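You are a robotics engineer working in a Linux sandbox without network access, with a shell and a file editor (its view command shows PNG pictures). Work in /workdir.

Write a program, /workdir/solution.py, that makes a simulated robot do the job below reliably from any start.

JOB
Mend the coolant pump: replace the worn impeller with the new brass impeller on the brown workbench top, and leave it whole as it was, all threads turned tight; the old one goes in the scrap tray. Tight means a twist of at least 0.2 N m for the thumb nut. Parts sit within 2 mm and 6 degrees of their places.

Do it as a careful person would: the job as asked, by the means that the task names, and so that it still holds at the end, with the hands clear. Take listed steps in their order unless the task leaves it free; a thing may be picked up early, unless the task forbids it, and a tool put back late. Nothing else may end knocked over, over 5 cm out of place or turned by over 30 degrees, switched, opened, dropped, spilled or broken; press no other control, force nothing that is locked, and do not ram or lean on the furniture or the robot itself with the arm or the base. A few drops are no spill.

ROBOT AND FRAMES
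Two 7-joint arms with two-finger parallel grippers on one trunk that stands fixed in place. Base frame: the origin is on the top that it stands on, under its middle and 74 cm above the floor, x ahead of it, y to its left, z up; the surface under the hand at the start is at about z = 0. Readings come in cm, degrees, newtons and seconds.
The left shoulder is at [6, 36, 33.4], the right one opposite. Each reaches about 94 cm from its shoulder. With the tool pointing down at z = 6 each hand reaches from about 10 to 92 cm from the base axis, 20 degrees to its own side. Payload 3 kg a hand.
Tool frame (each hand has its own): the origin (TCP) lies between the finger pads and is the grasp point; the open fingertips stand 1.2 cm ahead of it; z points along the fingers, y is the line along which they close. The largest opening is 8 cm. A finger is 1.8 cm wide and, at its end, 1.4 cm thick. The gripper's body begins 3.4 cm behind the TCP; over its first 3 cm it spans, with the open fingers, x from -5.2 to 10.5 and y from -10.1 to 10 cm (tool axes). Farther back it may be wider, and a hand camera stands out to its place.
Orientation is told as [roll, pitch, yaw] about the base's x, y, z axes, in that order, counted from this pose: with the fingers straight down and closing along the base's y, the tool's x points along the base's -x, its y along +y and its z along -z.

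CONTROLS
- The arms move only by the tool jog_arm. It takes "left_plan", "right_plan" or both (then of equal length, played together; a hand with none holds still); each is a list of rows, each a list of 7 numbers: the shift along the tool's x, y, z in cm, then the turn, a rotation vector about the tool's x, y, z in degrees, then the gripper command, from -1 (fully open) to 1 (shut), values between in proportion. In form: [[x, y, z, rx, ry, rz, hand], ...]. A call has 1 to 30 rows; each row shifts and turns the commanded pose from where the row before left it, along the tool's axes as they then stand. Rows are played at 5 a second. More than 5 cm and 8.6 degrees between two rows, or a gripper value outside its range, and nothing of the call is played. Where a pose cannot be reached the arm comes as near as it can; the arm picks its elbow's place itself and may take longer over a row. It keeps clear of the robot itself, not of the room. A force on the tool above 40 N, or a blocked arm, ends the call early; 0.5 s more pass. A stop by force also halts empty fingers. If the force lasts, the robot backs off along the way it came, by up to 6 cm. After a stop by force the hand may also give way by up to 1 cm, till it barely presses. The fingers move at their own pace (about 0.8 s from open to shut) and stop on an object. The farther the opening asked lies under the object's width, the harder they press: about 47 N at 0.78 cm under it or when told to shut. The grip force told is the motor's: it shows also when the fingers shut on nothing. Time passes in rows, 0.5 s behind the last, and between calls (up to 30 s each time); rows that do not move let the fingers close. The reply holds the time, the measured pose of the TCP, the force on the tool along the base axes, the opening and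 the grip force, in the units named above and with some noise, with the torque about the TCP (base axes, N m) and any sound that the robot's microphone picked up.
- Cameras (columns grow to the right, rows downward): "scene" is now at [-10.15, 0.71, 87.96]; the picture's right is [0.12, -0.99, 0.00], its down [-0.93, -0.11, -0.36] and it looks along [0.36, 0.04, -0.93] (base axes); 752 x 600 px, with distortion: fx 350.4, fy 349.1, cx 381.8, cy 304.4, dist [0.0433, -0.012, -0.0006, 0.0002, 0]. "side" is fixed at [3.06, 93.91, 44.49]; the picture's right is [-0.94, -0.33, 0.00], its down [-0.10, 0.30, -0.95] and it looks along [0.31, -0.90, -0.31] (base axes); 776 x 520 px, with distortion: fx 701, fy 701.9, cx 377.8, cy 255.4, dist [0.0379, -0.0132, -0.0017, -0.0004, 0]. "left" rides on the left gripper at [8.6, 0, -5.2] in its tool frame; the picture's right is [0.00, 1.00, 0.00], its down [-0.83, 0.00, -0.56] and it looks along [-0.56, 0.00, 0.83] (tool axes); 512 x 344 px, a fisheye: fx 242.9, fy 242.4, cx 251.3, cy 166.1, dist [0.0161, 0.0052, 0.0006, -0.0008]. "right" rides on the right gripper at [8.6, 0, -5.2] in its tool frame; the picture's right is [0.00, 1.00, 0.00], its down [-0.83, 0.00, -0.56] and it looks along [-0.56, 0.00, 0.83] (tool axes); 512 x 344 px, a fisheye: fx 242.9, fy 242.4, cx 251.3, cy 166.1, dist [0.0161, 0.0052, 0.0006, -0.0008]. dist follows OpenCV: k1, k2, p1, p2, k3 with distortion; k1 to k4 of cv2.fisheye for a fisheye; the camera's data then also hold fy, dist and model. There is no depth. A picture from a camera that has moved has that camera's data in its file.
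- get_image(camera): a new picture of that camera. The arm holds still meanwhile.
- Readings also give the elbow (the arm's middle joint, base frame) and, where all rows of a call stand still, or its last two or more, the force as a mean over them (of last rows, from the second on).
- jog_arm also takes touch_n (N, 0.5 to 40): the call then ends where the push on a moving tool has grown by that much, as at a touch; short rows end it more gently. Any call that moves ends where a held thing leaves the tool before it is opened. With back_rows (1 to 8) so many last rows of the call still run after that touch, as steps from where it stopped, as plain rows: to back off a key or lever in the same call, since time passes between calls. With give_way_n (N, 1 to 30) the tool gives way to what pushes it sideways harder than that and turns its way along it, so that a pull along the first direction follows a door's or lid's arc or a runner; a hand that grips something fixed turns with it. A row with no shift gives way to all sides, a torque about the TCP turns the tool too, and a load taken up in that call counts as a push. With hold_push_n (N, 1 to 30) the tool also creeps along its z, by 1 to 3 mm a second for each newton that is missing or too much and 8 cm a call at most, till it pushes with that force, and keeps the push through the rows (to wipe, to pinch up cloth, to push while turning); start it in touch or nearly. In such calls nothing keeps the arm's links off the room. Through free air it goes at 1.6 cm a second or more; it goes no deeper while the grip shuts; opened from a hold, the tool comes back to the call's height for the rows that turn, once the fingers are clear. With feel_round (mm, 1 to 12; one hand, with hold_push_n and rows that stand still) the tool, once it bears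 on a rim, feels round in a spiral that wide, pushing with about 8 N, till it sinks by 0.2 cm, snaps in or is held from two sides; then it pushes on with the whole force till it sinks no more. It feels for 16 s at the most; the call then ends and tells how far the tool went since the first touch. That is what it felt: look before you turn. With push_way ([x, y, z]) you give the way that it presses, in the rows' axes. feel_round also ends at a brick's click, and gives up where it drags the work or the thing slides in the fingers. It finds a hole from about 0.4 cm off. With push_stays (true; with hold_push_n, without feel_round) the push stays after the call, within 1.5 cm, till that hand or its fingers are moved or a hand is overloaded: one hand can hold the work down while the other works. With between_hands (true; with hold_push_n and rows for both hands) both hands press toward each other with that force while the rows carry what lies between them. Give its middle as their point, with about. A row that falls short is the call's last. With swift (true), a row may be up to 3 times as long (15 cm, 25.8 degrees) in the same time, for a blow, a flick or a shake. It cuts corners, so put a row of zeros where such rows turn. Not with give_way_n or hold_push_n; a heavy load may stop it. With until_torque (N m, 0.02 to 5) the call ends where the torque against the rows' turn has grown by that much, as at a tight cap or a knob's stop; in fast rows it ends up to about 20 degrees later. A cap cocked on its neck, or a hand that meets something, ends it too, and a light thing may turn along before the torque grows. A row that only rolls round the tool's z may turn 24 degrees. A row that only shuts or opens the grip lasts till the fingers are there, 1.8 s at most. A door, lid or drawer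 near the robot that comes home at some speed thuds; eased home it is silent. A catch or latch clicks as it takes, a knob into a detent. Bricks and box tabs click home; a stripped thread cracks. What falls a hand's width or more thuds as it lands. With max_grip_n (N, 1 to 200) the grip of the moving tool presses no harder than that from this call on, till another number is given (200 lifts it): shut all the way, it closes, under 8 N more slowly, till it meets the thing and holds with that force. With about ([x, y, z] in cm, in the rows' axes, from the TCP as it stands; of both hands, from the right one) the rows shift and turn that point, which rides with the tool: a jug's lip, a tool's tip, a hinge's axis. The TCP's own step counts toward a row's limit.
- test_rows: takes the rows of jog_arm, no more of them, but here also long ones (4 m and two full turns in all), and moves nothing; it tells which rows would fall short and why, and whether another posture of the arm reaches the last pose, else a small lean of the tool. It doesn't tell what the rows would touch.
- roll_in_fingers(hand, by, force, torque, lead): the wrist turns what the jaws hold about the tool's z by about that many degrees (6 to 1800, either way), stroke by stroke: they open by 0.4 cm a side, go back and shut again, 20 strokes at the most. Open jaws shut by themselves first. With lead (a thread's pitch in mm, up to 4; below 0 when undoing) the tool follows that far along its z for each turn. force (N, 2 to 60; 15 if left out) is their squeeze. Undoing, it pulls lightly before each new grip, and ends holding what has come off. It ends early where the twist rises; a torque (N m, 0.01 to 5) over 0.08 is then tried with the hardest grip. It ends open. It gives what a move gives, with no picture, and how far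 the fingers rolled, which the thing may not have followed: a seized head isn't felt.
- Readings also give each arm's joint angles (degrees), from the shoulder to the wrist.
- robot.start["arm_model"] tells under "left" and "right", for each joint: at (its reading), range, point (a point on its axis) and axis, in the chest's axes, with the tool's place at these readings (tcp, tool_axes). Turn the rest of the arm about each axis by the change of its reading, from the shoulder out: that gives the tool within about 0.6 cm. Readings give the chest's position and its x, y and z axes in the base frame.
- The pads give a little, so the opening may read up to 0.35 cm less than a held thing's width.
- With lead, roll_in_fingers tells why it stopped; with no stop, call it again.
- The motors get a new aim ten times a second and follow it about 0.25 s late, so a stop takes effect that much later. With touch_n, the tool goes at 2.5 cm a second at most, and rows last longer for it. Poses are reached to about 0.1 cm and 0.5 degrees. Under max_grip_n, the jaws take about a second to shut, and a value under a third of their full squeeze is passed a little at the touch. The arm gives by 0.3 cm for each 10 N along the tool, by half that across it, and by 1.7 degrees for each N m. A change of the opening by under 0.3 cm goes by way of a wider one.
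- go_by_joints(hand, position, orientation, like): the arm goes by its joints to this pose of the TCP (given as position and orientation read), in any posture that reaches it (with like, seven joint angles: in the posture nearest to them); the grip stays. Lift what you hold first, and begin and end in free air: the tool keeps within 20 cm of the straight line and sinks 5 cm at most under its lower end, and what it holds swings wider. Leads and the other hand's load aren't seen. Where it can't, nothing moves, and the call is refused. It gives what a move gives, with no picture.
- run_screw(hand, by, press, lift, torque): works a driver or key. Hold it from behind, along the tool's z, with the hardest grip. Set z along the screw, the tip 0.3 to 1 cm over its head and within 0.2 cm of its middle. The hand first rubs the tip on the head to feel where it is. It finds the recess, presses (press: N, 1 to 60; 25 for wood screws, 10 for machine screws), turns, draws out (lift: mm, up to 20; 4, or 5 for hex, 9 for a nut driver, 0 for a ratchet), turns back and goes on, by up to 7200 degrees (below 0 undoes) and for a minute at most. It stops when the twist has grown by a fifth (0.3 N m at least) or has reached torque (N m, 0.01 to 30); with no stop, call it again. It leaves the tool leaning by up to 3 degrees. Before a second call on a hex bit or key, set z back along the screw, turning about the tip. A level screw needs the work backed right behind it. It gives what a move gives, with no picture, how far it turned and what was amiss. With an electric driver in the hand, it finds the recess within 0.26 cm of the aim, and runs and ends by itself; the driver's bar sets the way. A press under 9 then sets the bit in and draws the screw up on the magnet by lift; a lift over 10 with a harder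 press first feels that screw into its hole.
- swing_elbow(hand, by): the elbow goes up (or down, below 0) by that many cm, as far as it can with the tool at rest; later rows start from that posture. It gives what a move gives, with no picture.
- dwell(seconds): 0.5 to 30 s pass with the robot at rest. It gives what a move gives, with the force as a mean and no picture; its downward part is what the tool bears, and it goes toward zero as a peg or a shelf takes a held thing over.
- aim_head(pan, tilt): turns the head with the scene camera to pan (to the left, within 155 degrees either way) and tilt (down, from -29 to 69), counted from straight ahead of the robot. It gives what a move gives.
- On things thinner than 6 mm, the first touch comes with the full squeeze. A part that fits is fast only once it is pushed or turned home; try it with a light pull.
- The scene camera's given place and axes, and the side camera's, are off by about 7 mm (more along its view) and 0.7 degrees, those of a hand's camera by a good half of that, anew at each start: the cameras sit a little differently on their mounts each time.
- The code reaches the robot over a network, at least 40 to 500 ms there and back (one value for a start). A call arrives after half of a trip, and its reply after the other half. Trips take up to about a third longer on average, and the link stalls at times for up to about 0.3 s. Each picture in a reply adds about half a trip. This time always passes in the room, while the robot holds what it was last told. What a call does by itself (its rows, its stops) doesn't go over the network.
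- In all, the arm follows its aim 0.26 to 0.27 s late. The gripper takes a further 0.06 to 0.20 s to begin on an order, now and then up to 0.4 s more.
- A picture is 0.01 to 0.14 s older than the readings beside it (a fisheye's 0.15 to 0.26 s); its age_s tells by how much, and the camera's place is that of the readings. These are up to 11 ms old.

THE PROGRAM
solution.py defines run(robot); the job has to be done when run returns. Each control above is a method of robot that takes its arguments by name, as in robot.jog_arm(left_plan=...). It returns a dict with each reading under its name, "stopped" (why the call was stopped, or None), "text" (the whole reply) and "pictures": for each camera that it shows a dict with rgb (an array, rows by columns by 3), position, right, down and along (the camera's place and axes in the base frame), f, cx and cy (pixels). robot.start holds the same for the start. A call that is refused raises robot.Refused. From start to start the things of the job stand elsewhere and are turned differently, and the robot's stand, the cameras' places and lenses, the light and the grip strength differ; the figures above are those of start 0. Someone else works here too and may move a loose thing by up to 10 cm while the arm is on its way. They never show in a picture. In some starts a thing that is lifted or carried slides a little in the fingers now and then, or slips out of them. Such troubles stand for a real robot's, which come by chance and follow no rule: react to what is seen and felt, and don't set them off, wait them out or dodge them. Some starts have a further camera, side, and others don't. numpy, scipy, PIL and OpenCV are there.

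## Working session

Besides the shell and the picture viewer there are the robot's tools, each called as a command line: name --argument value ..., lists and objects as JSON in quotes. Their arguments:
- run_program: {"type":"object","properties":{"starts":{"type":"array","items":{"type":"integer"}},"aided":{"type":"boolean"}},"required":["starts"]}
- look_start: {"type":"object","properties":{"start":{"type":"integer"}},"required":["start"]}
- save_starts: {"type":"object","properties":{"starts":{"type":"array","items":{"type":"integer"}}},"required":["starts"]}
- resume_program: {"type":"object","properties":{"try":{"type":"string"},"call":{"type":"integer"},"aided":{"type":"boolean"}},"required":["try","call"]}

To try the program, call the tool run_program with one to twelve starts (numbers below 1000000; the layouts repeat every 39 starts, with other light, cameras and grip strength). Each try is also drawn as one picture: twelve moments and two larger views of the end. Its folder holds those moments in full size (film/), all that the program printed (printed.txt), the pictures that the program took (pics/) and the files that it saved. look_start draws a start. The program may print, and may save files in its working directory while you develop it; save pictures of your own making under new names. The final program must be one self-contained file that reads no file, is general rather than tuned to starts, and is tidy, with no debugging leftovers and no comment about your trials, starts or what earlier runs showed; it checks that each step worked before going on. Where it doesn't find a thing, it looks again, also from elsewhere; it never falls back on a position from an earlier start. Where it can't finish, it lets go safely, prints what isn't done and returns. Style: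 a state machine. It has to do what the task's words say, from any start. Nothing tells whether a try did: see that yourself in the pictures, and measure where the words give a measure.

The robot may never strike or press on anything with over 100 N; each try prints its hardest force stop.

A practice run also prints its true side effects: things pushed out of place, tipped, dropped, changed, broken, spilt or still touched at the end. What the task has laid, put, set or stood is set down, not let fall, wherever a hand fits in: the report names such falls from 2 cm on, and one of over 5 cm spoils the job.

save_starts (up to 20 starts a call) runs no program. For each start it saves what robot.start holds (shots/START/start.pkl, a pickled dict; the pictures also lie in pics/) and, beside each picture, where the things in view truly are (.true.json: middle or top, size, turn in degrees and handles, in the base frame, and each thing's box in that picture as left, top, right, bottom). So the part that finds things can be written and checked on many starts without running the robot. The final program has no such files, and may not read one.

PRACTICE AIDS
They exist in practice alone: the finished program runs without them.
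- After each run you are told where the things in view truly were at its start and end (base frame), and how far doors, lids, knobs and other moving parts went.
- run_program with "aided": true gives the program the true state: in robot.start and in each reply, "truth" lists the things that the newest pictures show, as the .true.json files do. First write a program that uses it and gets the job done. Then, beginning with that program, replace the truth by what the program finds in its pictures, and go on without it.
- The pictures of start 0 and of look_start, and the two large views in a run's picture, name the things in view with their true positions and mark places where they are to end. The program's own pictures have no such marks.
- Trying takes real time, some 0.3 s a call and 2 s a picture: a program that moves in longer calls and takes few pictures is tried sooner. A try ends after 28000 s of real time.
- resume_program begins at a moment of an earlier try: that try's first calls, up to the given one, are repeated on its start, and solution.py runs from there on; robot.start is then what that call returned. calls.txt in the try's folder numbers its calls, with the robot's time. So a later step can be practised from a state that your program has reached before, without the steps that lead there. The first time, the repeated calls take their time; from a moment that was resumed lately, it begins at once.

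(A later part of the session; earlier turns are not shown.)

```bash
cd /workdir; cut -c1-190 runs/018_start5/log.txt | sed -n '1,200p' | grep -v "^  [0-9]* t[0-9.]* jog_1  .*gap 7.9" | awk 'NR<45 || (NR>52 && NR<82) || NR>118' | head -130
```

```text
== SURVEY None call 0 t 0 cpu 0
  1 t1.9 jog_6  [50.97, -9.69, 41.99] [0.0, 0.0, 0.0] F [0.6, 0.5, -0.6] Tz 0.0 gap 7.96 0.1 q3 32.0  left joints allow a turn about the tool's z of: [280.0, -70.0]
  2 t2.9 jog_1  [40.88, -52.66, 41.82] [0.0, 0.0, 0.0] F [-0.8, -0.8, 0.2] Tz 0.01 gap 8.0 0.1 q3 -0.9  right joints allow a turn about the tool's z of: [200.0, -240.0]
  4 image scene
  5 t11.6 jog_29  [-30.27, -70.36, 50.37] [0.1, 0.0, -136.6] F [0.0, 0.8, -0.1] Tz -0.01 gap 8.0 0.1 q3 -49.8  right joints allow a turn about the tool's z of: [110.0, -260.0]
  6 t13.9 go_b0  [-30.25, -70.36, 50.35] [0.2, -0.1, -136.7] F [0.6, 0.6, -0.1] Tz 0.01 gap 8.0 0.1 q3 -6.6  
  7 t18.1 jog_17  [26.42, -16.39, 41.94] [-0.1, -0.2, -98.6] F [0.6, 0.8, 0.3] Tz 0.02 gap 7.96 0.0 q3 46.8  left joints allow a turn about the tool's z of: [170.0, -140.0]
  8 t20.3 go_b0  [26.41, -16.38, 41.98] [0.0, -0.1, -98.6] F [-0.7, 0.1, 1.4] Tz 0.02 gap 7.96 0.0 q3 46.8  
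== MEASURE None call 8 t 20.3 cpu 0
  9 t22.5 jog_7  [26.58, -16.6, 26.97] [0.0, 0.0, -98.6] F [-0.2, 0.4, 0.1] Tz 0.0 gap 7.96 0.1 q3 45.8  left joints allow a turn about the tool's z of: [210.0, -140.0]
  11 image left
  12 t26.9 jog_11  [24.23, -18.35, 17.0] [0.2, 0.2, -40.2] F [0.9, -0.2, 0.3] Tz 0.03 gap 7.96 0.0 q3 33.7  left joints allow a turn about the tool's z of: [280.0, -80.0]
  14 image left
  15 t31.0 jog_10  [33.52, -16.51, 17.04] [-0.1, -0.1, -89.8] F [0.0, 0.0, -0.4] Tz -0.02 gap 7.96 0.0 q3 38.9  left joints allow a turn about the tool's z of: [220.0, -140.0]
  17 image left
  18 t35.4 jog_12  [27.7, -9.1, 16.94] [0.1, 0.0, -159.8] F [-0.3, -0.4, -0.3] Tz 0.0 gap 7.96 0.1 q3 61.5  left joints allow a turn about the tool's z of: [150.0, -210.0]
  20 image left
ADJUST 4 [ 27.45 -14.93] -90.33 [ 0.    0.38 -0.78] [-0.12 -0.07  0.44] 0.81 [27.5, -15.0, 7.9]
== MAP None call 20 t 36.3 cpu 1
  21 t40.0 jog_11  [27.43, -15.04, 42.07] [0.2, -0.1, -97.3] F [-0.6, 0.1, -0.4] Tz 0.01 gap 7.96 0.1 q3 69.0  left joints allow a turn about the tool's z of: [170.0, -180.0]
  23 image scene
  24 t44.1 jog_8  [26.39, -0.44, 29.88] [-0.2, 0.3, -90.8] F [0.4, -1.2, 0.1] Tz -0.02 gap 7.96 0.1 q3 50.9  left joints allow a turn about the tool's z of: [170.0, -190.0]
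  26 image left
SEEN 26 impeller 30.0 True err [0.17 0.56] yaw 23.1 true [26.5, -0.6, 0.9] 0
== UNSCREW thumb nut call 26 t 45.1 cpu 1
  27 test 12 None
  28 test 16 None
  29 t47.4 jog_1  [26.4, -0.43, 29.85] [-0.2, 0.3, -90.8] F [-0.03, 0.17, -0.09] Tz 0.0 gap 3.6 0.0 q3 50.9  left joints allow a turn about the tool's z of: [170.0, -190.0]
  30 t52.8 jog_23  [27.53, -9.85, 13.6] [0.2, 0.2, 110.4] F [-0.3, -0.5, 0.3] Tz -0.01 gap 3.6 0.1 q3 48.8  left joints allow a turn about the tool's z of: [60.0, -300.0]
  31 t54.5 jog_5 touch=4 [27.37, -9.6, 11.22] [-0.1, -0.3, 111.1] F [-0.7, 0.1, 0.2] Tz 0.0 gap 3.6 0.0 q3 45.0  left joints allow a turn about the tool's z of: [60.0, -340.0]
  32 t55.5 jog_1  [27.53, -9.66, 11.17] [-0.2, 0.2, 110.7] F [-0.5, -0.3, 0.2] Tz 0.03 gap 3.6 0.1 q3 44.7  left joints allow a turn about the tool's z of: [60.0, -340.0]
  33 t56.4 jog_1  [27.45, -9.71, 11.05] [-0.2, 0.2, 110.7] F [0.0, -0.7, 0.1] Tz 0.04 gap 3.6 0.1 q3 44.5  left joints allow a turn about the tool's z of: [60.0, -340.0]
  34 t58.1 jog_5 touch=4 [27.42, -9.78, 9.73] [0.2, -0.1, 110.7] F [0.1, 0.7, 0.1] Tz -0.01 gap 3.6 0.0 q3 42.8  left joints allow a turn about the tool's z of: [70.0, -340.0]
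  35 t59.7 jog_1 max_g=25 [27.48, -9.77, 9.74] [0.2, -0.1, 110.8] F [1.88, -0.36, -0.06] Tz -0.04 gap 2.62 25.7 q3 42.7  left joints allow a turn about the tool's z of: [70.0, -340.0]
  36 t63.5 jog_14  [27.54, -9.78, 9.83] [0.1, 0.2, 39.0] F [2.9, -0.4, 0.0] Tz -0.03 gap 2.62 25.9 q3 -3.9  left joints allow a turn about the tool's z of: [350.0, -50.0]
  37 t64.6 jog_1  [27.42, -9.76, 9.83] [0.1, 0.2, 39.0] F [0.89, -0.01, -0.26] Tz 0.03 gap 3.62 0.0 q3 -3.8  left joints allow a turn about the tool's z of: [350.0, -50.0]
  38 t68.2 jog_14  [27.43, -9.65, 9.82] [0.2, -0.5, 110.0] F [-0.5, 0.7, 0.0] Tz 0.02 gap 3.62 0.1 q3 44.5  left joints allow a turn about the tool's z of: [60.0, -340.0]
  39 t69.8 jog_1 max_g=25 [27.45, -9.64, 9.8] [0.3, -0.5, 110.4] F [0.22, 0.15, 0.24] Tz 0.0 gap 2.6 25.7 q3 44.4  left joints allow a turn about the tool's z of: [60.0, -340.0]
  40 t73.3 jog_14  [27.6, -9.71, 9.85] [0.0, 0.3, 39.1] F [-0.1, -1.9, -0.5] Tz 0.03 gap 2.6 25.2 q3 -6.2  left joints allow a turn about the tool's z of: [350.0, -50.0]
  41 t74.5 jog_1  [27.49, -9.8, 9.99] [0.3, -0.1, 38.9] F [0.54, -0.42, -0.76] Tz 0.01 gap 3.6 0.0 q3 -6.4  left joints allow a turn about the tool's z of: [350.0, -50.0]
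  42 t78.2 jog_14  [27.34, -9.75, 9.96] [0.2, 0.0, 110.7] F [-0.6, 0.2, 0.0] Tz -0.02 gap 3.6 0.1 q3 43.7  left joints allow a turn about the tool's z of: [60.0, -340.0]
  43 t79.8 jog_1 max_g=25 [27.48, -9.68, 9.95] [0.1, 0.0, 110.7] F [1.82, 0.83, 0.23] Tz 0.0 gap 2.61 26.1 q3 43.6  left joints allow a turn about the tool's z of: [60.0, -340.0]
  44 t83.4 jog_14  [27.58, -9.74, 10.05] [0.1, 0.2, 39.0] F [2.8, -0.7, 0.6] Tz 0.01 gap 2.61 25.7 q3 -4.2  left joints allow a turn about the tool's z of: [350.0, -50.0]
  45 t84.6 jog_1  [27.46, -9.71, 10.04] [0.1, 0.2, 38.5] F [1.04, -0.29, -0.05] Tz 0.0 gap 3.63 0.1 q3 -4.1  left joints allow a turn about the tool's z of: [350.0, -50.0]
  54 t109.0 jog_14  [27.46, -9.73, 10.44] [0.3, -0.3, 109.5] F [0.6, 0.3, -0.8] Tz 0.02 gap 3.58 0.1 q3 45.0  left joints allow a turn about the tool's z of: [60.0, -340.0]
  55 t110.6 jog_1 max_g=25 [27.49, -9.72, 10.42] [0.2, -0.2, 109.8] F [0.4, 0.21, 0.23] Tz -0.01 gap 2.59 25.3 q3 44.7  left joints allow a turn about the tool's z of: [60.0, -340.0]
  56 t114.1 jog_14  [27.56, -9.76, 10.5] [0.2, 0.1, 39.4] F [2.4, 1.0, 1.2] Tz -0.01 gap 2.59 26.0 q3 -2.6  left joints allow a turn about the tool's z of: [350.0, -50.0]
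  57 t115.2 jog_1  [27.44, -9.84, 10.5] [0.2, 0.1, 38.9] F [0.76, 0.48, 0.02] Tz -0.01 gap 3.6 0.0 q3 -2.4  left joints allow a turn about the tool's z of: [350.0, -50.0]
  58 t118.8 jog_14  [27.47, -9.79, 10.5] [0.2, -0.2, 110.5] F [0.7, 0.1, 0.1] Tz 0.01 gap 3.6 0.1 q3 43.9  left joints allow a turn about the tool's z of: [60.0, -340.0]
  59 t120.4 jog_1 max_g=25 [27.5, -9.76, 10.57] [0.1, -0.2, 110.7] F [0.26, 0.15, 0.12] Tz 0.01 gap 2.57 26.3 q3 43.9  left joints allow a turn about the tool's z of: [60.0, -340.0]
  60 t124.0 jog_14  [27.55, -9.75, 10.67] [0.2, 0.2, 39.1] F [3.4, -2.7, -1.9] Tz 0.04 gap 2.57 25.9 q3 -3.2  left joints allow a turn about the tool's z of: [350.0, -20.0]
  61 t125.5 jog_4  [27.55, -9.75, 10.67] [0.3, 0.2, 39.1] F [3.51, -6.07, -9.35] Tz 0.04 gap 2.57 25.9 q3 -3.2  left joints allow a turn about the tool's z of: [350.0, -20.0]
  62 t126.4 jog_1  [27.55, -9.76, 10.67] [0.4, 0.3, 38.8] F [0.5, -0.3, 1.1] Tz 0.02 gap 2.57 25.7 q3 -3.1  left joints allow a turn about the tool's z of: [350.0, -20.0]
  63 t127.9 jog_1  [27.55, -9.73, 10.66] [0.4, 0.3, 38.7] F [-0.13, -0.42, -0.17] Tz -0.01 gap 3.68 0.0 q3 -3.0  left joints allow a turn about the tool's z of: [350.0, -20.0]
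  64 t131.4 jog_14  [27.5, -9.73, 10.68] [0.0, -0.2, 110.1] F [-0.6, -0.4, 0.4] Tz -0.02 gap 3.68 0.0 q3 43.7  left joints allow a turn about the tool's z of: [60.0, -340.0]
  65 t133.1 jog_1 max_g=25 [27.51, -9.78, 10.67] [0.1, -0.3, 111.0] F [-0.23, -0.1, 0.46] Tz 0.0 gap 2.58 25.7 q3 43.6  left joints allow a turn about the tool's z of: [60.0, -340.0]
  66 t136.6 jog_14  [27.49, -9.81, 10.78] [0.4, 0.2, 38.5] F [1.0, 1.2, -0.2] Tz -0.02 gap 2.58 25.1 q3 -3.4  left joints allow a turn about the tool's z of: [350.0, -20.0]
  67 t138.2 jog_4  [27.48, -9.81, 11.07] [0.4, 0.2, 38.4] F [-0.12, 0.22, -0.43] Tz 0.02 gap 2.58 25.3 q3 -3.4  left joints allow a turn about the tool's z of: [350.0, -20.0]
  68 t139.6 jog_1 max_g=60 [27.48, -9.81, 11.05] [0.4, 0.2, 38.4] F [-0.03, 0.16, -0.56] Tz -0.01 gap 2.54 42.9 q3 -3.4  left joints allow a turn about the tool's z of: [350.0, -20.0]
  69 t140.8 jog_2  [27.46, -9.7, 12.24] [0.4, 0.2, 38.4] F [-0.9, 0.7, 0.4] Tz 0.02 gap 2.54 42.5 q3 -3.4  left joints allow a turn about the tool's z of: [350.0, -20.0]
== PARK thumb nut call 69 t 140.8 cpu 1
  70 test 12 None
  71 t147.8 jog_30  [17.14, -8.8, 13.67] [0.3, 0.2, 179.6] F [0.3, -0.3, -0.1] Tz -0.01 gap 2.54 43.0 q3 27.5  left joints allow a turn about the tool's z of: [110.0, -220.0]
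  72 t150.8 jog_11  [14.08, -8.08, 13.67] [-0.1, 0.2, 105.0] F [-0.9, -0.6, -0.3] Tz -0.01 gap 2.54 43.0 q3 31.0  left joints allow a turn about the tool's z of: [40.0, -290.0]
  73 t151.7 jog_1  [14.08, -8.08, 13.65] [-0.1, 0.2, 104.6] F [-0.15, 0.04, -0.25] Tz 0.0 gap 2.54 43.0 q3 31.0  left joints allow a turn about the tool's z of: [40.0, -290.0]
  74 image left
  75 t157.3 jog_22 touch=4 [13.96, -7.87, 2.59] [-0.1, 0.2, 104.5] F [-0.2, 0.0, -0.1] Tz -0.02 gap 2.54 43.0 q3 16.2  left joints allow a turn about the tool's z of: [80.0, -100.0]
  76 t158.9 jog_9 touch=4 [13.93, -7.79, 2.23] [-0.1, 0.2, 104.6] F [-0.8, 0.6, 1.1] Tz -0.01 gap 2.54 43.5 q3 15.7 STOP stopped in row 4 (left hand): the force  left joints allow a turn abo
  77 t160.1 jog_1  [13.91, -7.89, 2.24] [-0.3, -0.2, 104.6] F [-0.14, 0.06, 0.08] Tz 0.02 gap 4.07 0.1 q3 15.9  left joints allow a turn about the tool's z of: [80.0, -110.0]
  78 t161.6 jog_4  [13.85, -7.99, 4.27] [-0.3, -0.2, 104.6] F [0.7, -0.4, -0.3] Tz 0.0 gap 4.07 0.0 q3 19.6  left joints allow a turn about the tool's z of: [80.0, -140.0]
== UNSCREW thumb nut call 78 t 161.6 cpu 1
  79 test 14 None
  80 test 18 None
  118 t247.9 jog_1  [27.55, -20.17, 10.62] [-0.1, 0.4, 24.7] F [0.44, -0.21, -0.12] Tz -0.01 gap 3.6 0.1 q3 -26.5  left joints allow a turn about the tool's z of: [340.0, -50.0]
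  119 t251.6 jog_14  [27.38, -20.14, 10.48] [0.2, 0.3, 96.0] F [0.2, 0.1, -0.3] Tz 0.01 gap 3.6 0.0 q3 26.1  left joints allow a turn about the tool's z of: [50.0, -340.0]
  120 t253.0 jog_1 max_g=25 [27.49, -20.06, 10.53] [0.1, 0.4, 96.4] F [1.68, -0.65, 0.09] Tz -0.01 gap 2.63 21.5 q3 26.0  left joints allow a turn about the tool's z of: [50.0, -340.0]
  121 t256.5 jog_14  [27.46, -20.2, 10.68] [-0.2, 0.4, 24.6] F [3.2, -1.0, 0.6] Tz -0.02 gap 2.63 21.5 q3 -25.1  left joints allow a turn about the tool's z of: [340.0, -50.0]
  122 t258.1 jog_4  [27.46, -20.16, 11.03] [-0.1, 0.5, 24.3] F [-0.4, -1.61, -0.61] Tz 0.06 gap 2.63 21.5 q3 -25.2  left joints allow a turn about the tool's z of: [340.0, -50.0]
  123 t259.5 jog_1 max_g=60 [27.47, -20.16, 11.02] [-0.2, 0.5, 24.3] F [-0.76, -1.07, -0.17] Tz -0.02 gap 2.61 43.0 q3 -25.1  left joints allow a turn about the tool's z of: [340.0, -50.0]
  124 t260.7 jog_2  [27.44, -20.14, 12.28] [-0.1, 0.5, 24.3] F [0.6, -0.5, -1.6] Tz 0.02 gap 2.61 43.3 q3 -27.7  left joints allow a turn about the tool's z of: [340.0, -50.0]
== PARK thumb nut call 124 t 260.7 cpu 1
  125 test 9 None
  126 t267.3 jog_28  [19.93, 0.04, 13.57] [-0.1, 0.2, -164.8] F [0.2, -0.1, 0.9] Tz 0.02 gap 2.61 42.8 q3 -7.7  left joints allow a turn about the tool's z of: [110.0, -210.0]
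  127 t268.3 jog_1  [19.92, 0.05, 13.55] [-0.1, 0.2, -164.8] F [0.13, 0.13, -0.5] Tz 0.01 gap 2.61 42.9 q3 -7.7  left joints allow a turn about the tool's z of: [110.0, -210.0]
  128 image left
  129 t273.8 jog_22 touch=4 [19.9, 0.07, 2.76] [-0.2, 0.1, -165.3] F [-0.1, -0.3, 0.4] Tz -0.01 gap 2.61 43.3 q3 -4.9  left joints allow a turn about the tool's z of: [160.0, -260.0]
  130 t275.8 jog_10 touch=4 [19.96, -0.05, 2.21] [-0.1, 0.2, -165.3] F [0.1, -0.5, 0.0] Tz 0.02 gap 2.61 43.2 q3 -4.1 STOP stopped in row 6 (left hand): the force  left joints allow a turn a
  131 t276.9 jog_1  [19.96, -0.05, 2.21] [-0.1, 0.2, -165.3] F [-0.32, 0.18, 0.33] Tz -0.02 gap 4.01 0.1 q3 -4.1  left joints allow a turn about the tool's z of: [160.0, -270.0]
  132 t278.5 jog_4  [19.93, -0.05, 4.21] [-0.1, 0.2, -165.3] F [0.0, -0.4, -0.3] Tz 0.01 gap 4.01 0.1 q3 -6.8  left joints allow a turn about the tool's z of: [160.0, -260.0]
== LIFT_OFF cover call 132 t 278.5 cpu 2
  133 t279.7 jog_1  [19.92, -0.03, 4.18] [0.1, 0.0, -165.4] F [0.37, -0.01, -0.1] Tz 0.03 gap 7.01 0.0 q3 -6.1  left joints allow a turn about the tool's z of: [160.0, -260.0]
  134 t284.3 jog_19  [27.5, -14.9, 13.51] [-0.3, 0.2, -90.8] F [0.0, -0.1, -0.1] Tz 0.02 gap 7.01 0.1 q3 -17.0  left joints allow a turn about the tool's z of: [190.0, -170.0]
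  135 t286.3 jog_6 touch=4 [27.38, -14.88, 10.79] [0.2, 0.1, -90.3] F [0.0, 0.3, 0.6] Tz -0.02 gap 7.01 0.0 q3 -15.8  left joints allow a turn about the tool's z of: [220.0, -170.0]
  136 t287.3 jog_1  [27.41, -14.85, 10.76] [0.1, -0.2, -90.0] F [0.3, -0.6, 0.1] Tz -0.03 gap 7.01 0.0 q3 -15.7  left joints allow a turn about the tool's z of: [220.0, -170.0]
  137 t288.2 jog_1  [27.36, -14.97, 10.79] [0.2, -0.2, -90.0] F [0.1, 0.3, 0.9] Tz -0.01 gap 7.01 0.0 q3 -15.6  left joints allow a turn about the tool's z of: [220.0, -170.0]
  138 t289.2 jog_1  [27.63, -15.0, 10.79] [-0.4, -0.1, -90.5] F [0.3, -0.1, 0.3] Tz 0.02 gap 7.01 0.1 q3 -15.3  left joints allow a turn about the tool's z of: [220.0, -170.0]
  139 t290.1 jog_1  [27.41, -14.97, 10.76] [0.3, 0.3, -90.5] F [0.8, -0.9, 0.3] Tz 0.02 gap 7.01 0.0 q3 -15.7  left joints allow a turn about the tool's z of: [220.0, -170.0]
  140 t291.1 jog_1  [27.47, -14.98, 10.77] [0.2, -0.2, -90.0] F [0.6, 0.5, 0.7] Tz 0.0 gap 7.01 0.0 q3 -15.6  left joints allow a turn about the tool's z of: [220.0, -170.0]
  141 t293.6 jog_9 touch=4 [27.57, -14.95, 8.41] [-0.2, 0.0, -90.4] F [-0.1, 0.3, -0.2] Tz 0.0 gap 7.01 0.1 q3 -14.0  left joints allow a turn about the tool's z of: [220.0, -180.0]
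  142 t295.5 jog_1 max_g=60 [27.56, -14.96, 8.42] [-0.2, -0.1, -90.4] F [0.06, 0.0, 0.02] Tz -0.01 gap 5.61 43.2 q3 -13.9  left joints allow a turn about the tool's z of: [220.0, -180.0]
  143 t297.4 jog_6  [27.52, -14.99, 11.47] [-0.2, 0.0, -90.3] F [-0.2, 0.3, -1.1] Tz -0.01 gap 5.61 43.7 q3 -14.9  left joints allow a turn about the tool's z of: [220.0, -170.0]
== PARK cover call 143 t 297.4 cpu 2
  144 test 4 None
  145 t300.9 jog_12  [40.91, -5.99, 13.36] [0.1, 0.1, -30.7] F [0.4, 0.6, -0.7] Tz 0.0 gap 5.61 43.9 q3 -30.9  left joints allow a turn about the tool's z of: [230.0, -130.0]
  146 t301.8 jog_1  [40.9, -6.01, 13.36] [0.1, 0.1, -30.8] F [-0.18, -0.15, -1.75] Tz 0.01 gap 5.61 43.5 q3 -30.9  left joints allow a turn about the tool's z of: [230.0, -130.0]
  147 image left
PRINT park: the spot is not free
== PARK cover call 147 t 301.8 cpu 2
  148 test 3 None
  149 t305.5 jog_11  [39.13, -3.05, 13.6] [0.1, 0.0, -89.8] F [-0.2, -0.2, -1.0] Tz 0.01 gap 5.61 43.7 q3 -21.1  left joints allow a turn about the tool's z of: [170.0, -200.0]
  150 t306.6 jog_1  [39.12, -3.06, 13.56] [0.1, 0.0, -90.4] F [0.02, 0.3, -1.13] Tz 0.0 gap 5.61 44.1 q3 -21.1  left joints allow a turn about the tool's z of: [170.0, -200.0]
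  151 image left
PRINT park: the spot is not free
== PARK cover call 151 t 306.6 cpu 2
  152 test 3 None
  153 t310.2 jog_11  [36.01, -0.93, 13.54] [-0.1, 0.0, -149.8] F [0.6, 0.3, -1.2] Tz 0.0 gap 5.61 43.9 q3 -14.9  left joints allow a turn about the tool's z of: [110.0, -260.0]
  154 t311.1 jog_1  [36.01, -0.93, 13.53] [-0.1, 0.0, -149.8] F [-0.05, -0.25, -1.59] Tz -0.03 gap 5.61 43.8 q3 -14.9  left joints allow a turn about the tool's z of: [110.0, -260.0]
  155 image left
PRINT park: the spot is not free
== PARK cover call 155 t 311.1 cpu 2
  156 test 2 None
  157 t313.9 jog_7  [34.92, 2.03, 13.4] [0.1, -0.2, -120.6] F [0.0, -1.0, -0.9] Tz 0.02 gap 5.61 43.9 q3 -17.2  left joints allow a turn about the tool's z of: [130.0, -190.0]
  158 t314.9 jog_1  [34.92, 2.04, 13.38] [0.0, -0.2, -120.7] F [-0.13, 0.05, -1.19] Tz 0.02 gap 5.61 43.9 q3 -17.2  left joints allow a turn about the tool's z of: [130.0, -190.0]
  159 image left
PRINT park: the spot is not free
== PARK cover call 159 t 314.9 cpu 2
  160 test 2 None
  161 t317.4 jog_5  [40.05, 0.02, 13.65] [-0.1, -0.1, -120.2] F [0.6, -0.3, -1.0] Tz 0.01 gap 5.61 44.2 q3 -20.6  left joints allow a turn about the tool's z of: [130.0, -230.0]
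  162 t318.5 jog_1  [40.14, -0.01, 13.72] [0.0, -0.2, -120.2] F [-0.28, -0.15, -1.31] Tz 0.01 gap 5.61 43.8 q3 -20.6  left joints allow a turn about the tool's z of: [130.0, -230.0]
  163 image left
```

```bash
cd /workdir; ls; wc -l src/*; cat src/a_vision.py
```

```text
dev
my
pics
runs
shots
solution.py
src
start0
  349 src/a_vision.py
   81 src/b_bench.py
  187 src/c_arm.py
  557 src/d_job.py
   91 src/z_dev.py
 1265 total
"""Mend the coolant pump: take it apart, change the worn impeller for the new one, and put it together again.

Lengths are in cm and angles in degrees. A yaw is the direction in which the hand's side without the camera points.
"""
import re
from dataclasses import dataclass, replace
from enum import Enum, auto

import cv2
import numpy as np
from scipy.optimize import least_squares
from scipy.spatial.transform import Rotation

STUD = 5.2                  # from the shaft to either stud
STUD_TOP = 9.1
SHAFT_TOP = 6.1
NUT_SEAT = 7.9              # foot of a tight nut
THREAD_TOP = 8.5            # foot of a nut that rests on the start of its thread
PITCH = 0.1
PLATE = (8.5, 7.5)          # half sizes of the pump's plate, along and across the line of the studs
PLATE_TOP = 0.55
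TRAY_FLOOR = 0.4
TRAY_RIM = 3.0
CARRY = 13.5                # height of the TCP at which a held part passes over the pump
LOOKOUT = 30.0              # height of the TCP for a wide look
HIGH = 42.0                 # height of the TCP at which the whole arm passes over everything
REACH = (31.0, 77.0)        # from an arm's base, with the fingers pointing down
FIRM = 60                   # N, more than the gripper has
TIGHTEN = 0.32              # N m to which a nut is turned
PROOF = 0.27                # N m that it then has to stand without turning on


@dataclass(frozen=True)
class Kind:
    """What a kind of part looks like and how it is held. Heights count from its foot."""
    name: str
    radius: float
    height: float
    rings: tuple            # (radius, height) of the round edges seen from above, the one to measure first
    face: tuple             # colour, inner radius, outer radius and height of its coloured face
    grip: float             # height of the TCP while it is held
    width: float            # between the pads
    period: float           # turn after which it is gripped alike

    @property
    def opening(self):
        return self.width + 1.4


NUT = Kind('thumb nut', 1.35, 1.6, ((1.32, 1.6),), ('brass', 0.5, 1.3, 1.5), 1.75, 2.62, 30)
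COVER = Kind('cover', 2.9, 2.6, ((1.7, 2.3), (2.85, 1.3)), ('teal', 2.0, 2.8, 1.3), 1.7, 5.65, 180)
CHAMBER = Kind('chamber', 2.9, 2.5, ((0.62, 2.5), (2.87, 2.5)), ('steel', 0.9, 2.4, 2.5), 1.75, 5.73, 30)
IMPELLER = Kind('impeller', 2.35, 1.7, ((0.95, 1.7), (2.35, 0.15)), ('brass', 0.0, 2.2, 0.5), 2.15, 1.86, 60)
WORN = replace(IMPELLER, name='worn impeller', face=('dark', 0.0, 2.2, 0.5))
STACK = ((IMPELLER, 2.25), (CHAMBER, 2.2), (IMPELLER, 4.45), (CHAMBER, 4.4), (COVER, 6.6))    # kinds and their feet


class Trouble(Exception):
    """A step did not work."""


class Lost(Trouble):
    """The held part has left the fingers."""


# Geometry

def heading(degrees):
    """The level unit vector (or vectors) at an angle."""
    angle = np.radians(degrees)
    return np.stack([np.cos(angle), np.sin(angle)], -1)


def bearing(vector):
    return np.degrees(np.arctan2(vector[..., 1], vector[..., 0]))


def length(vector):
    return np.linalg.norm(vector, axis=-1)


def wrap(angle, period=360.0):
    return (angle + period / 2) % period - period / 2


def at_height(xy, z):
    xy = np.asarray(xy, float)
    return np.concatenate([xy, np.broadcast_to(z, xy.shape[:-1])[..., None]], -1)


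def in_box(xy, yaw, half_sizes, extra=0.0):
    return (abs(xy @ heading(yaw)) < half_sizes[0] + extra) & (abs(xy @ heading(yaw + 90)) < half_sizes[1] + extra)


class Grid:
    """Square cells on a level plane; rows run along x, columns along y."""

    def __init__(self, centre, half, cell):
        steps = np.arange(-round(half / cell), round(half / cell) + 1) * cell
        self.cell = cell
        self.xy = np.asarray(centre, float) + np.stack(np.meshgrid(steps, steps, indexing='ij'), -1)

    def read(self, layer, xy):
        index = np.rint((np.asarray(xy) - self.xy[0, 0]) / self.cell).astype(int).clip(0, len(self.xy) - 1)
        return layer[index[..., 0], index[..., 1]]

    def best(self, score):
        index = np.unravel_index(np.argmax(score), score.shape)
        return self.xy[index], float(score[index])

    def within(self, xy, reach):
        return length(self.xy - xy) <= reach

    def offsets(self, reach):
        return Grid((0, 0), reach, self.cell).xy

    @staticmethod
    def match(layer, kernel):
        return cv2.filter2D(layer.astype(np.float32), -1, kernel.astype(np.float32), borderType=cv2.BORDER_CONSTANT)

    def share(self, mask, inner, outer):
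        """For each cell, how much of the ring round it is in the mask."""
        distance = length(self.offsets(outer))
        ring = (distance >= inner) & (distance <= outer)
        return self.match(mask, ring / ring.sum())


# Seeing

def tint(blue, light):
    """How much bluer a colour is than the bench in a shadow that deep."""
    return blue - 0.7 * np.clip(light, -0.6, 0.1)


COLOURS = {
    'bench': lambda red, blue, light: (abs(red) < 0.13) & (abs(tint(blue, light)) < 0.2) & (abs(light + 0.25) < 0.7),
    'brass': lambda red, blue, light: (abs(red) < 0.35) & ((tint(blue, light) < -0.3) | (blue < 0.1) & (light > 0.45)),
    'teal': lambda red, blue, light: (red < -0.42) & (blue > 0.15),
    'red': lambda red, blue, light: (red > 0.28) & (blue > -0.15),
    'steel': lambda red, blue, light: (red > -0.5) & (red < -0.08) & (blue > 0.17),
    'dark': lambda red, blue, light: light < -0.35,
}


class View:
    """A picture and its camera. Colours are logarithms, counted from the bench top's brown."""

    def __init__(self, picture, mount=(0,) * 6):
        self.picture = picture
        self.remount(mount)
        log = np.log(cv2.GaussianBlur(picture['rgb'].astype(np.float32), (0, 0), 0.6) + 6)
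        self.colour = np.stack([log[..., 0] - log[..., 1], log[..., 2] - log[..., 1], log[..., 1]], -1)
        seen = self.colour if picture['model'] == 'fisheye' else self.sample(Grid((25, 0), 30, 0.5).xy, 0)
        brown = seen[(seen[..., 0] > 0.1) & (seen[..., 0] < 0.5) & (seen[..., 1] < -0.18) & (seen[..., 1] > -0.75)]
        self.colour -= np.median(brown, 0) if len(brown) > 500 else np.float32([0.23, -0.36, 4.5])

    def remount(self, mount):
        """Correct the camera's given place by a shift and a rotation vector in its own axes."""
        axes = np.array([self.picture[name] for name in ('right', 'down', 'along')], float).T
        self.origin = np.array(self.picture['position']) + axes @ mount[:3]
        self.axes = axes @ Rotation.from_rotvec(mount[3:]).as_matrix()

    def project(self, xy, z):
        x, y, depth = np.moveaxis((at_height(xy, z) - self.origin) @ self.axes, -1, 0)
        k = self.picture['dist']
        if self.picture['model'] == 'fisheye':
            across = np.hypot(x, y) + 1e-9
            angle = np.arctan2(across, depth)
            scale = angle * np.polyval([*k[::-1], 1], angle ** 2) / across
            u, v = x * scale, y * scale
        else:
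            x, y = (np.clip(side / np.maximum(depth, 1e-3), -1.6, 1.6) for side in (x, y))
            square = x * x + y * y
            scale = np.polyval([k[4], k[1], k[0], 1], square)
            u = x * scale + 2 * k[2] * x * y + k[3] * (square + 2 * x * x)
            v = y * scale + 2 * k[3] * x * y + k[2] * (square + 2 * y * y)
        return np.stack([self.picture['f'] * u + self.picture['cx'], self.picture['fy'] * v + self.picture['cy']], -1)

    def sample(self, xy, z):
        """The colours seen at a table of points; black outside the picture."""
        pixels = self.project(xy, z).astype(np.float32)
        return cv2.remap(self.colour, pixels, None, cv2.INTER_LINEAR, borderValue=(-0.2, 0.0, -2.7))

    def shows(self, name, xy, z):
        return COLOURS[name](*np.moveaxis(self.sample(xy, z), -1, 0))

    def share(self, grid, name, inner, outer, z):
        return grid.share(self.shows(name, grid.xy, z), inner, outer)

    def circles(self, grid, radius, z):
        """For each cell, how well an edge runs round it at this radius and height (up to 1)."""
        patch = cv2.GaussianBlur(self.sample(grid.xy, z), (0, 0), 0.8)
        dx, dy = np.gradient(patch, grid.cell, axis=(0, 1))
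        xx, xy, yy = (dx * dx).sum(-1), (dx * dy).sum(-1), (dy * dy).sum(-1)
        weight = 1 / (xx + yy + 0.4)
        offsets = grid.offsets(radius + 3 * grid.cell)
        ring = np.exp(-0.5 * ((length(offsets) - radius) / grid.cell) ** 2)
        waves = heading(2 * bearing(offsets)) * ring[..., None] / ring.sum()
        return grid.match((xx - yy) * weight, waves[..., 0]) + grid.match(2 * xy * weight, waves[..., 1])

    def edges(self, xy, z, ways, reach):
        """From each point, how far along its way the strongest edge lies, and how clear that is (up to 1)."""
        steps = np.linspace(-reach, reach, 33)
        lines = self.sample(xy[:, None] + steps[:, None] * ways[:, None], np.reshape(z, (-1, 1)))
        edge = cv2.GaussianBlur(length(np.gradient(lines, steps, axis=1)), (7, 1), 0)
        offset = steps[np.argmax(edge, 1)]
        inside = (abs(self.project(xy, z) / self.colour.shape[1::-1] - 0.5) < 0.49).all(-1)
        return offset, np.minimum(edge.max(1) / 2.0, 1) * (abs(offset) < reach) * inside

    def fit_circle(self, xy, radius, z):
        """The middle of a level circle near xy."""
        ways = heading(np.arange(0, 360, 5))
        model = np.c_[ways, np.ones(len(ways))]
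        for reach in (0.2, 0.14, 0.12):
            offset, clear = self.edges(xy + radius * ways, z, ways, reach)
            weight = clear
            for scale in (0.12, 0.08, 0.05, 0.04, 0.04):
                shift = np.linalg.solve((model.T * weight) @ model + np.diag([1, 1, 3]), (model.T * weight) @ offset)
                weight = clear / (1 + ((offset - model @ shift) / scale) ** 2) ** 2
            xy = xy + shift[:2]
        return xy


def enough(share, needed):
    return np.minimum(share / needed, 1)


def likeness(view, grid, kind, foot):
    """For each cell, how much it looks like the middle of such a part (up to 1)."""
    colour, inner, outer, z = kind.face
    edges = np.min([view.circles(grid, radius, foot + height) for radius, height in kind.rings], 0)
    return edges * enough(view.share(grid, colour, inner, outer, foot + z), 0.4)


def locate(view, kind, near, reach, foot=0.0, taken=()):
    """The middle of an upright part within reach of near, but not at a taken place; None if there is none."""
    grid = Grid(near, reach + kind.radius + 0.5, 0.08)
    score = likeness(view, grid, kind, foot) * grid.within(near, reach)
    for place in taken:
        score[grid.within(place, 2.0)] = 0
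    xy, match = grid.best(score)
    radius, z = kind.rings[0]
    return view.fit_circle(xy, radius, foot + z) if match > (0.5 if kind is NUT else 0.3) else None


def bore_yaw(view, xy, foot):
    """The direction of a flat of an impeller's six-sided bore."""
    angles = np.arange(0, 360, 3)
    rings = xy + np.linspace(0.42, 0.72, 7)[:, None, None] * heading(angles)
    light = np.exp(view.sample(rings, foot + IMPELLER.height)[..., 2]).mean(0)
    return bearing(light @ heading(6 * angles)) / 6


def lug_line(view, xy, foot):
    """The middle between the cover's two lugs, and the direction of the line through them."""
    angles = np.arange(0, 180, 1.0)
    spokes = xy + np.r_[np.linspace(-6, -4.4, 9), np.linspace(4.4, 6, 9)][:, None, None] * heading(angles)
    yaw = bearing(view.shows('teal', spokes, foot + 1.3).mean(0) ** 2 @ heading(2 * angles)) / 2
    first, second = (view.fit_circle(xy + side * STUD * heading(yaw), 0.9, foot + 1.3) for side in (-1, 1))
    return (first + second) / 2, bearing(second - first)


def nut_pair(view, near):
    """The middle between the pump's two nuts and the direction of the line through them, or None."""
    grid = Grid(near, 13, 0.1)
    nuts = likeness(view, grid, NUT, NUT_SEAT)
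    middles = Grid(near, 6, 0.1)
    pairs = [(*middles.best(np.minimum(*(grid.read(nuts, middles.xy + side * STUD * heading(yaw)) for side in (-1, 1)))),
              yaw) for yaw in range(180)]
    xy, match, yaw = max(pairs, key=lambda pair: pair[1])
    return (xy, yaw) if match > 0.3 else None


def pump_outline(xy, yaw, eye):
    """Points on the edges of the pump's plate and nuts as seen from eye: places, heights and outward ways."""
    sides = np.repeat(heading(np.arange(0, 360, 90)), 14, 0)
    along = np.tile(np.linspace(-0.9, 0.9, 14), 4)[:, None] * sides[:, ::-1]
    ring = heading(np.arange(0, 360, 15))
    nuts = [[side * STUD, 0] + NUT.rings[0][0] * ring for side in (-1, 1)]
    turn = heading(np.array([yaw, yaw + 90]))
    points, ways = xy + np.vstack([(sides + along) * PLATE, *nuts]) @ turn, np.vstack([sides, ring, ring]) @ turn
    heights = np.where(((eye[:2] - points) * ways).sum(-1) > 0, 0.0, PLATE_TOP)
    heights[len(sides):] = NUT_SEAT + NUT.height
    return points, heights, ways


def adjust(views, xy, yaw):
    """Fit the pump's place and the hand camera's mount to views of it; also the share of its edges that agree."""
    def outlines(guess):
        for view in views:
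            view.remount(guess[3:])
            yield view, *pump_outline(guess[:2], guess[2], np.array(view.picture['position']))

    def misfits(guess):
        pixels = [((view.project(points, z) - seen) * across).sum(-1) * clear
                  for (view, points, z, _), (seen, across, clear) in zip(outlines(guess), found)]
        return np.r_[np.concatenate(pixels) / (2 * reach), guess[3:6] / 0.3, guess[6:] / 0.005]

    guess = np.r_[xy, yaw, np.zeros(6)]
    for reach in (1.2, 0.8, 0.5, 0.3, 0.2):
        found = []
        for view, points, z, ways in outlines(guess):
            offset, clear = view.edges(points, z, ways, reach)
            points = points + offset[:, None] * ways
            seen = view.project(points, z)
            along = view.project(points + 0.01 * ways[:, ::-1] * [1, -1], z) - seen
            found.append((seen, heading(bearing(along) + 90), clear))
        guess = least_squares(misfits, guess, loss='cauchy', x_scale=[0.1, 0.1, 1] + [0.1] * 3 + [0.005] * 3).x
    clear = np.concatenate([clear for *_, clear in found]) > 0.3
    return guess[:2], guess[2], guess[3:], np.mean(clear & (abs(misfits(guess)[:-6]) < 2.5))


def spot_pump(view, grid):
    """Teal on a dark plate, with brass on top and bare bench round it."""
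    plate = grid.share(view.shows('steel', grid.xy, 0.6) | view.shows('teal', grid.xy, 0.6), 4, 7)
    xy, match = grid.best(plate * enough(view.share(grid, 'teal', 0, 4, 4), 0.5)
                          * enough(view.share(grid, 'bench', 12, 14, 0), 0.6)
                          * enough(view.share(grid, 'brass', 4, 6.5, 9), 0.03))
    return xy if match > 0.5 else None


def spot_tray(view, grid):
    """A red patch of the tray's size with bench round it."""
    xy, match = grid.best(view.share(grid, 'red', 0, 6, 1.5) * enough(view.share(grid, 'bench', 9, 11, 0), 0.4))
    return xy if match > 0.3 else None


def spot_parts(view, grid, kind, allowed):
    """The likeliest places of a loose part: small patches on the bench, first those of its colour."""
    score = (1 - view.share(grid, 'bench', 0, kind.radius, 0.7)) * allowed
    score *= enough(view.share(grid, 'bench', kind.radius + 1, kind.radius + 2.5, 0), 0.7) ** 2
    score *= 0.4 + 0.6 * enough(view.share(grid, kind.face[0], 0, kind.radius, 0.7), 0.5)
    places = []
    while len(places) < 3 and score.max() > 0.2:
        places.append(grid.best(score)[0])
        score[grid.within(places[-1], 5)] = 0
    return places


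def tray_outline(view, near):
    """The middle of the tray and the direction of its length, or None if it isn't seen whole."""
    grid = Grid(near, 20, 0.15)
    count, labels, stats, _ = cv2.connectedComponentsWithStats(view.shows('red', grid.xy, TRAY_RIM).astype(np.uint8))
    for label in range(1, count):
        if stats[label, cv2.CC_STAT_AREA] * grid.cell ** 2 > 60:
            middle, sizes, angle = cv2.minAreaRect(grid.xy[labels == label].astype(np.float32))
            if abs(max(sizes) - 13) < 1.5 and abs(min(sizes) - 10) < 1.5:
                return np.array(middle), angle + 90 * (sizes[1] > sizes[0])
    return None
```

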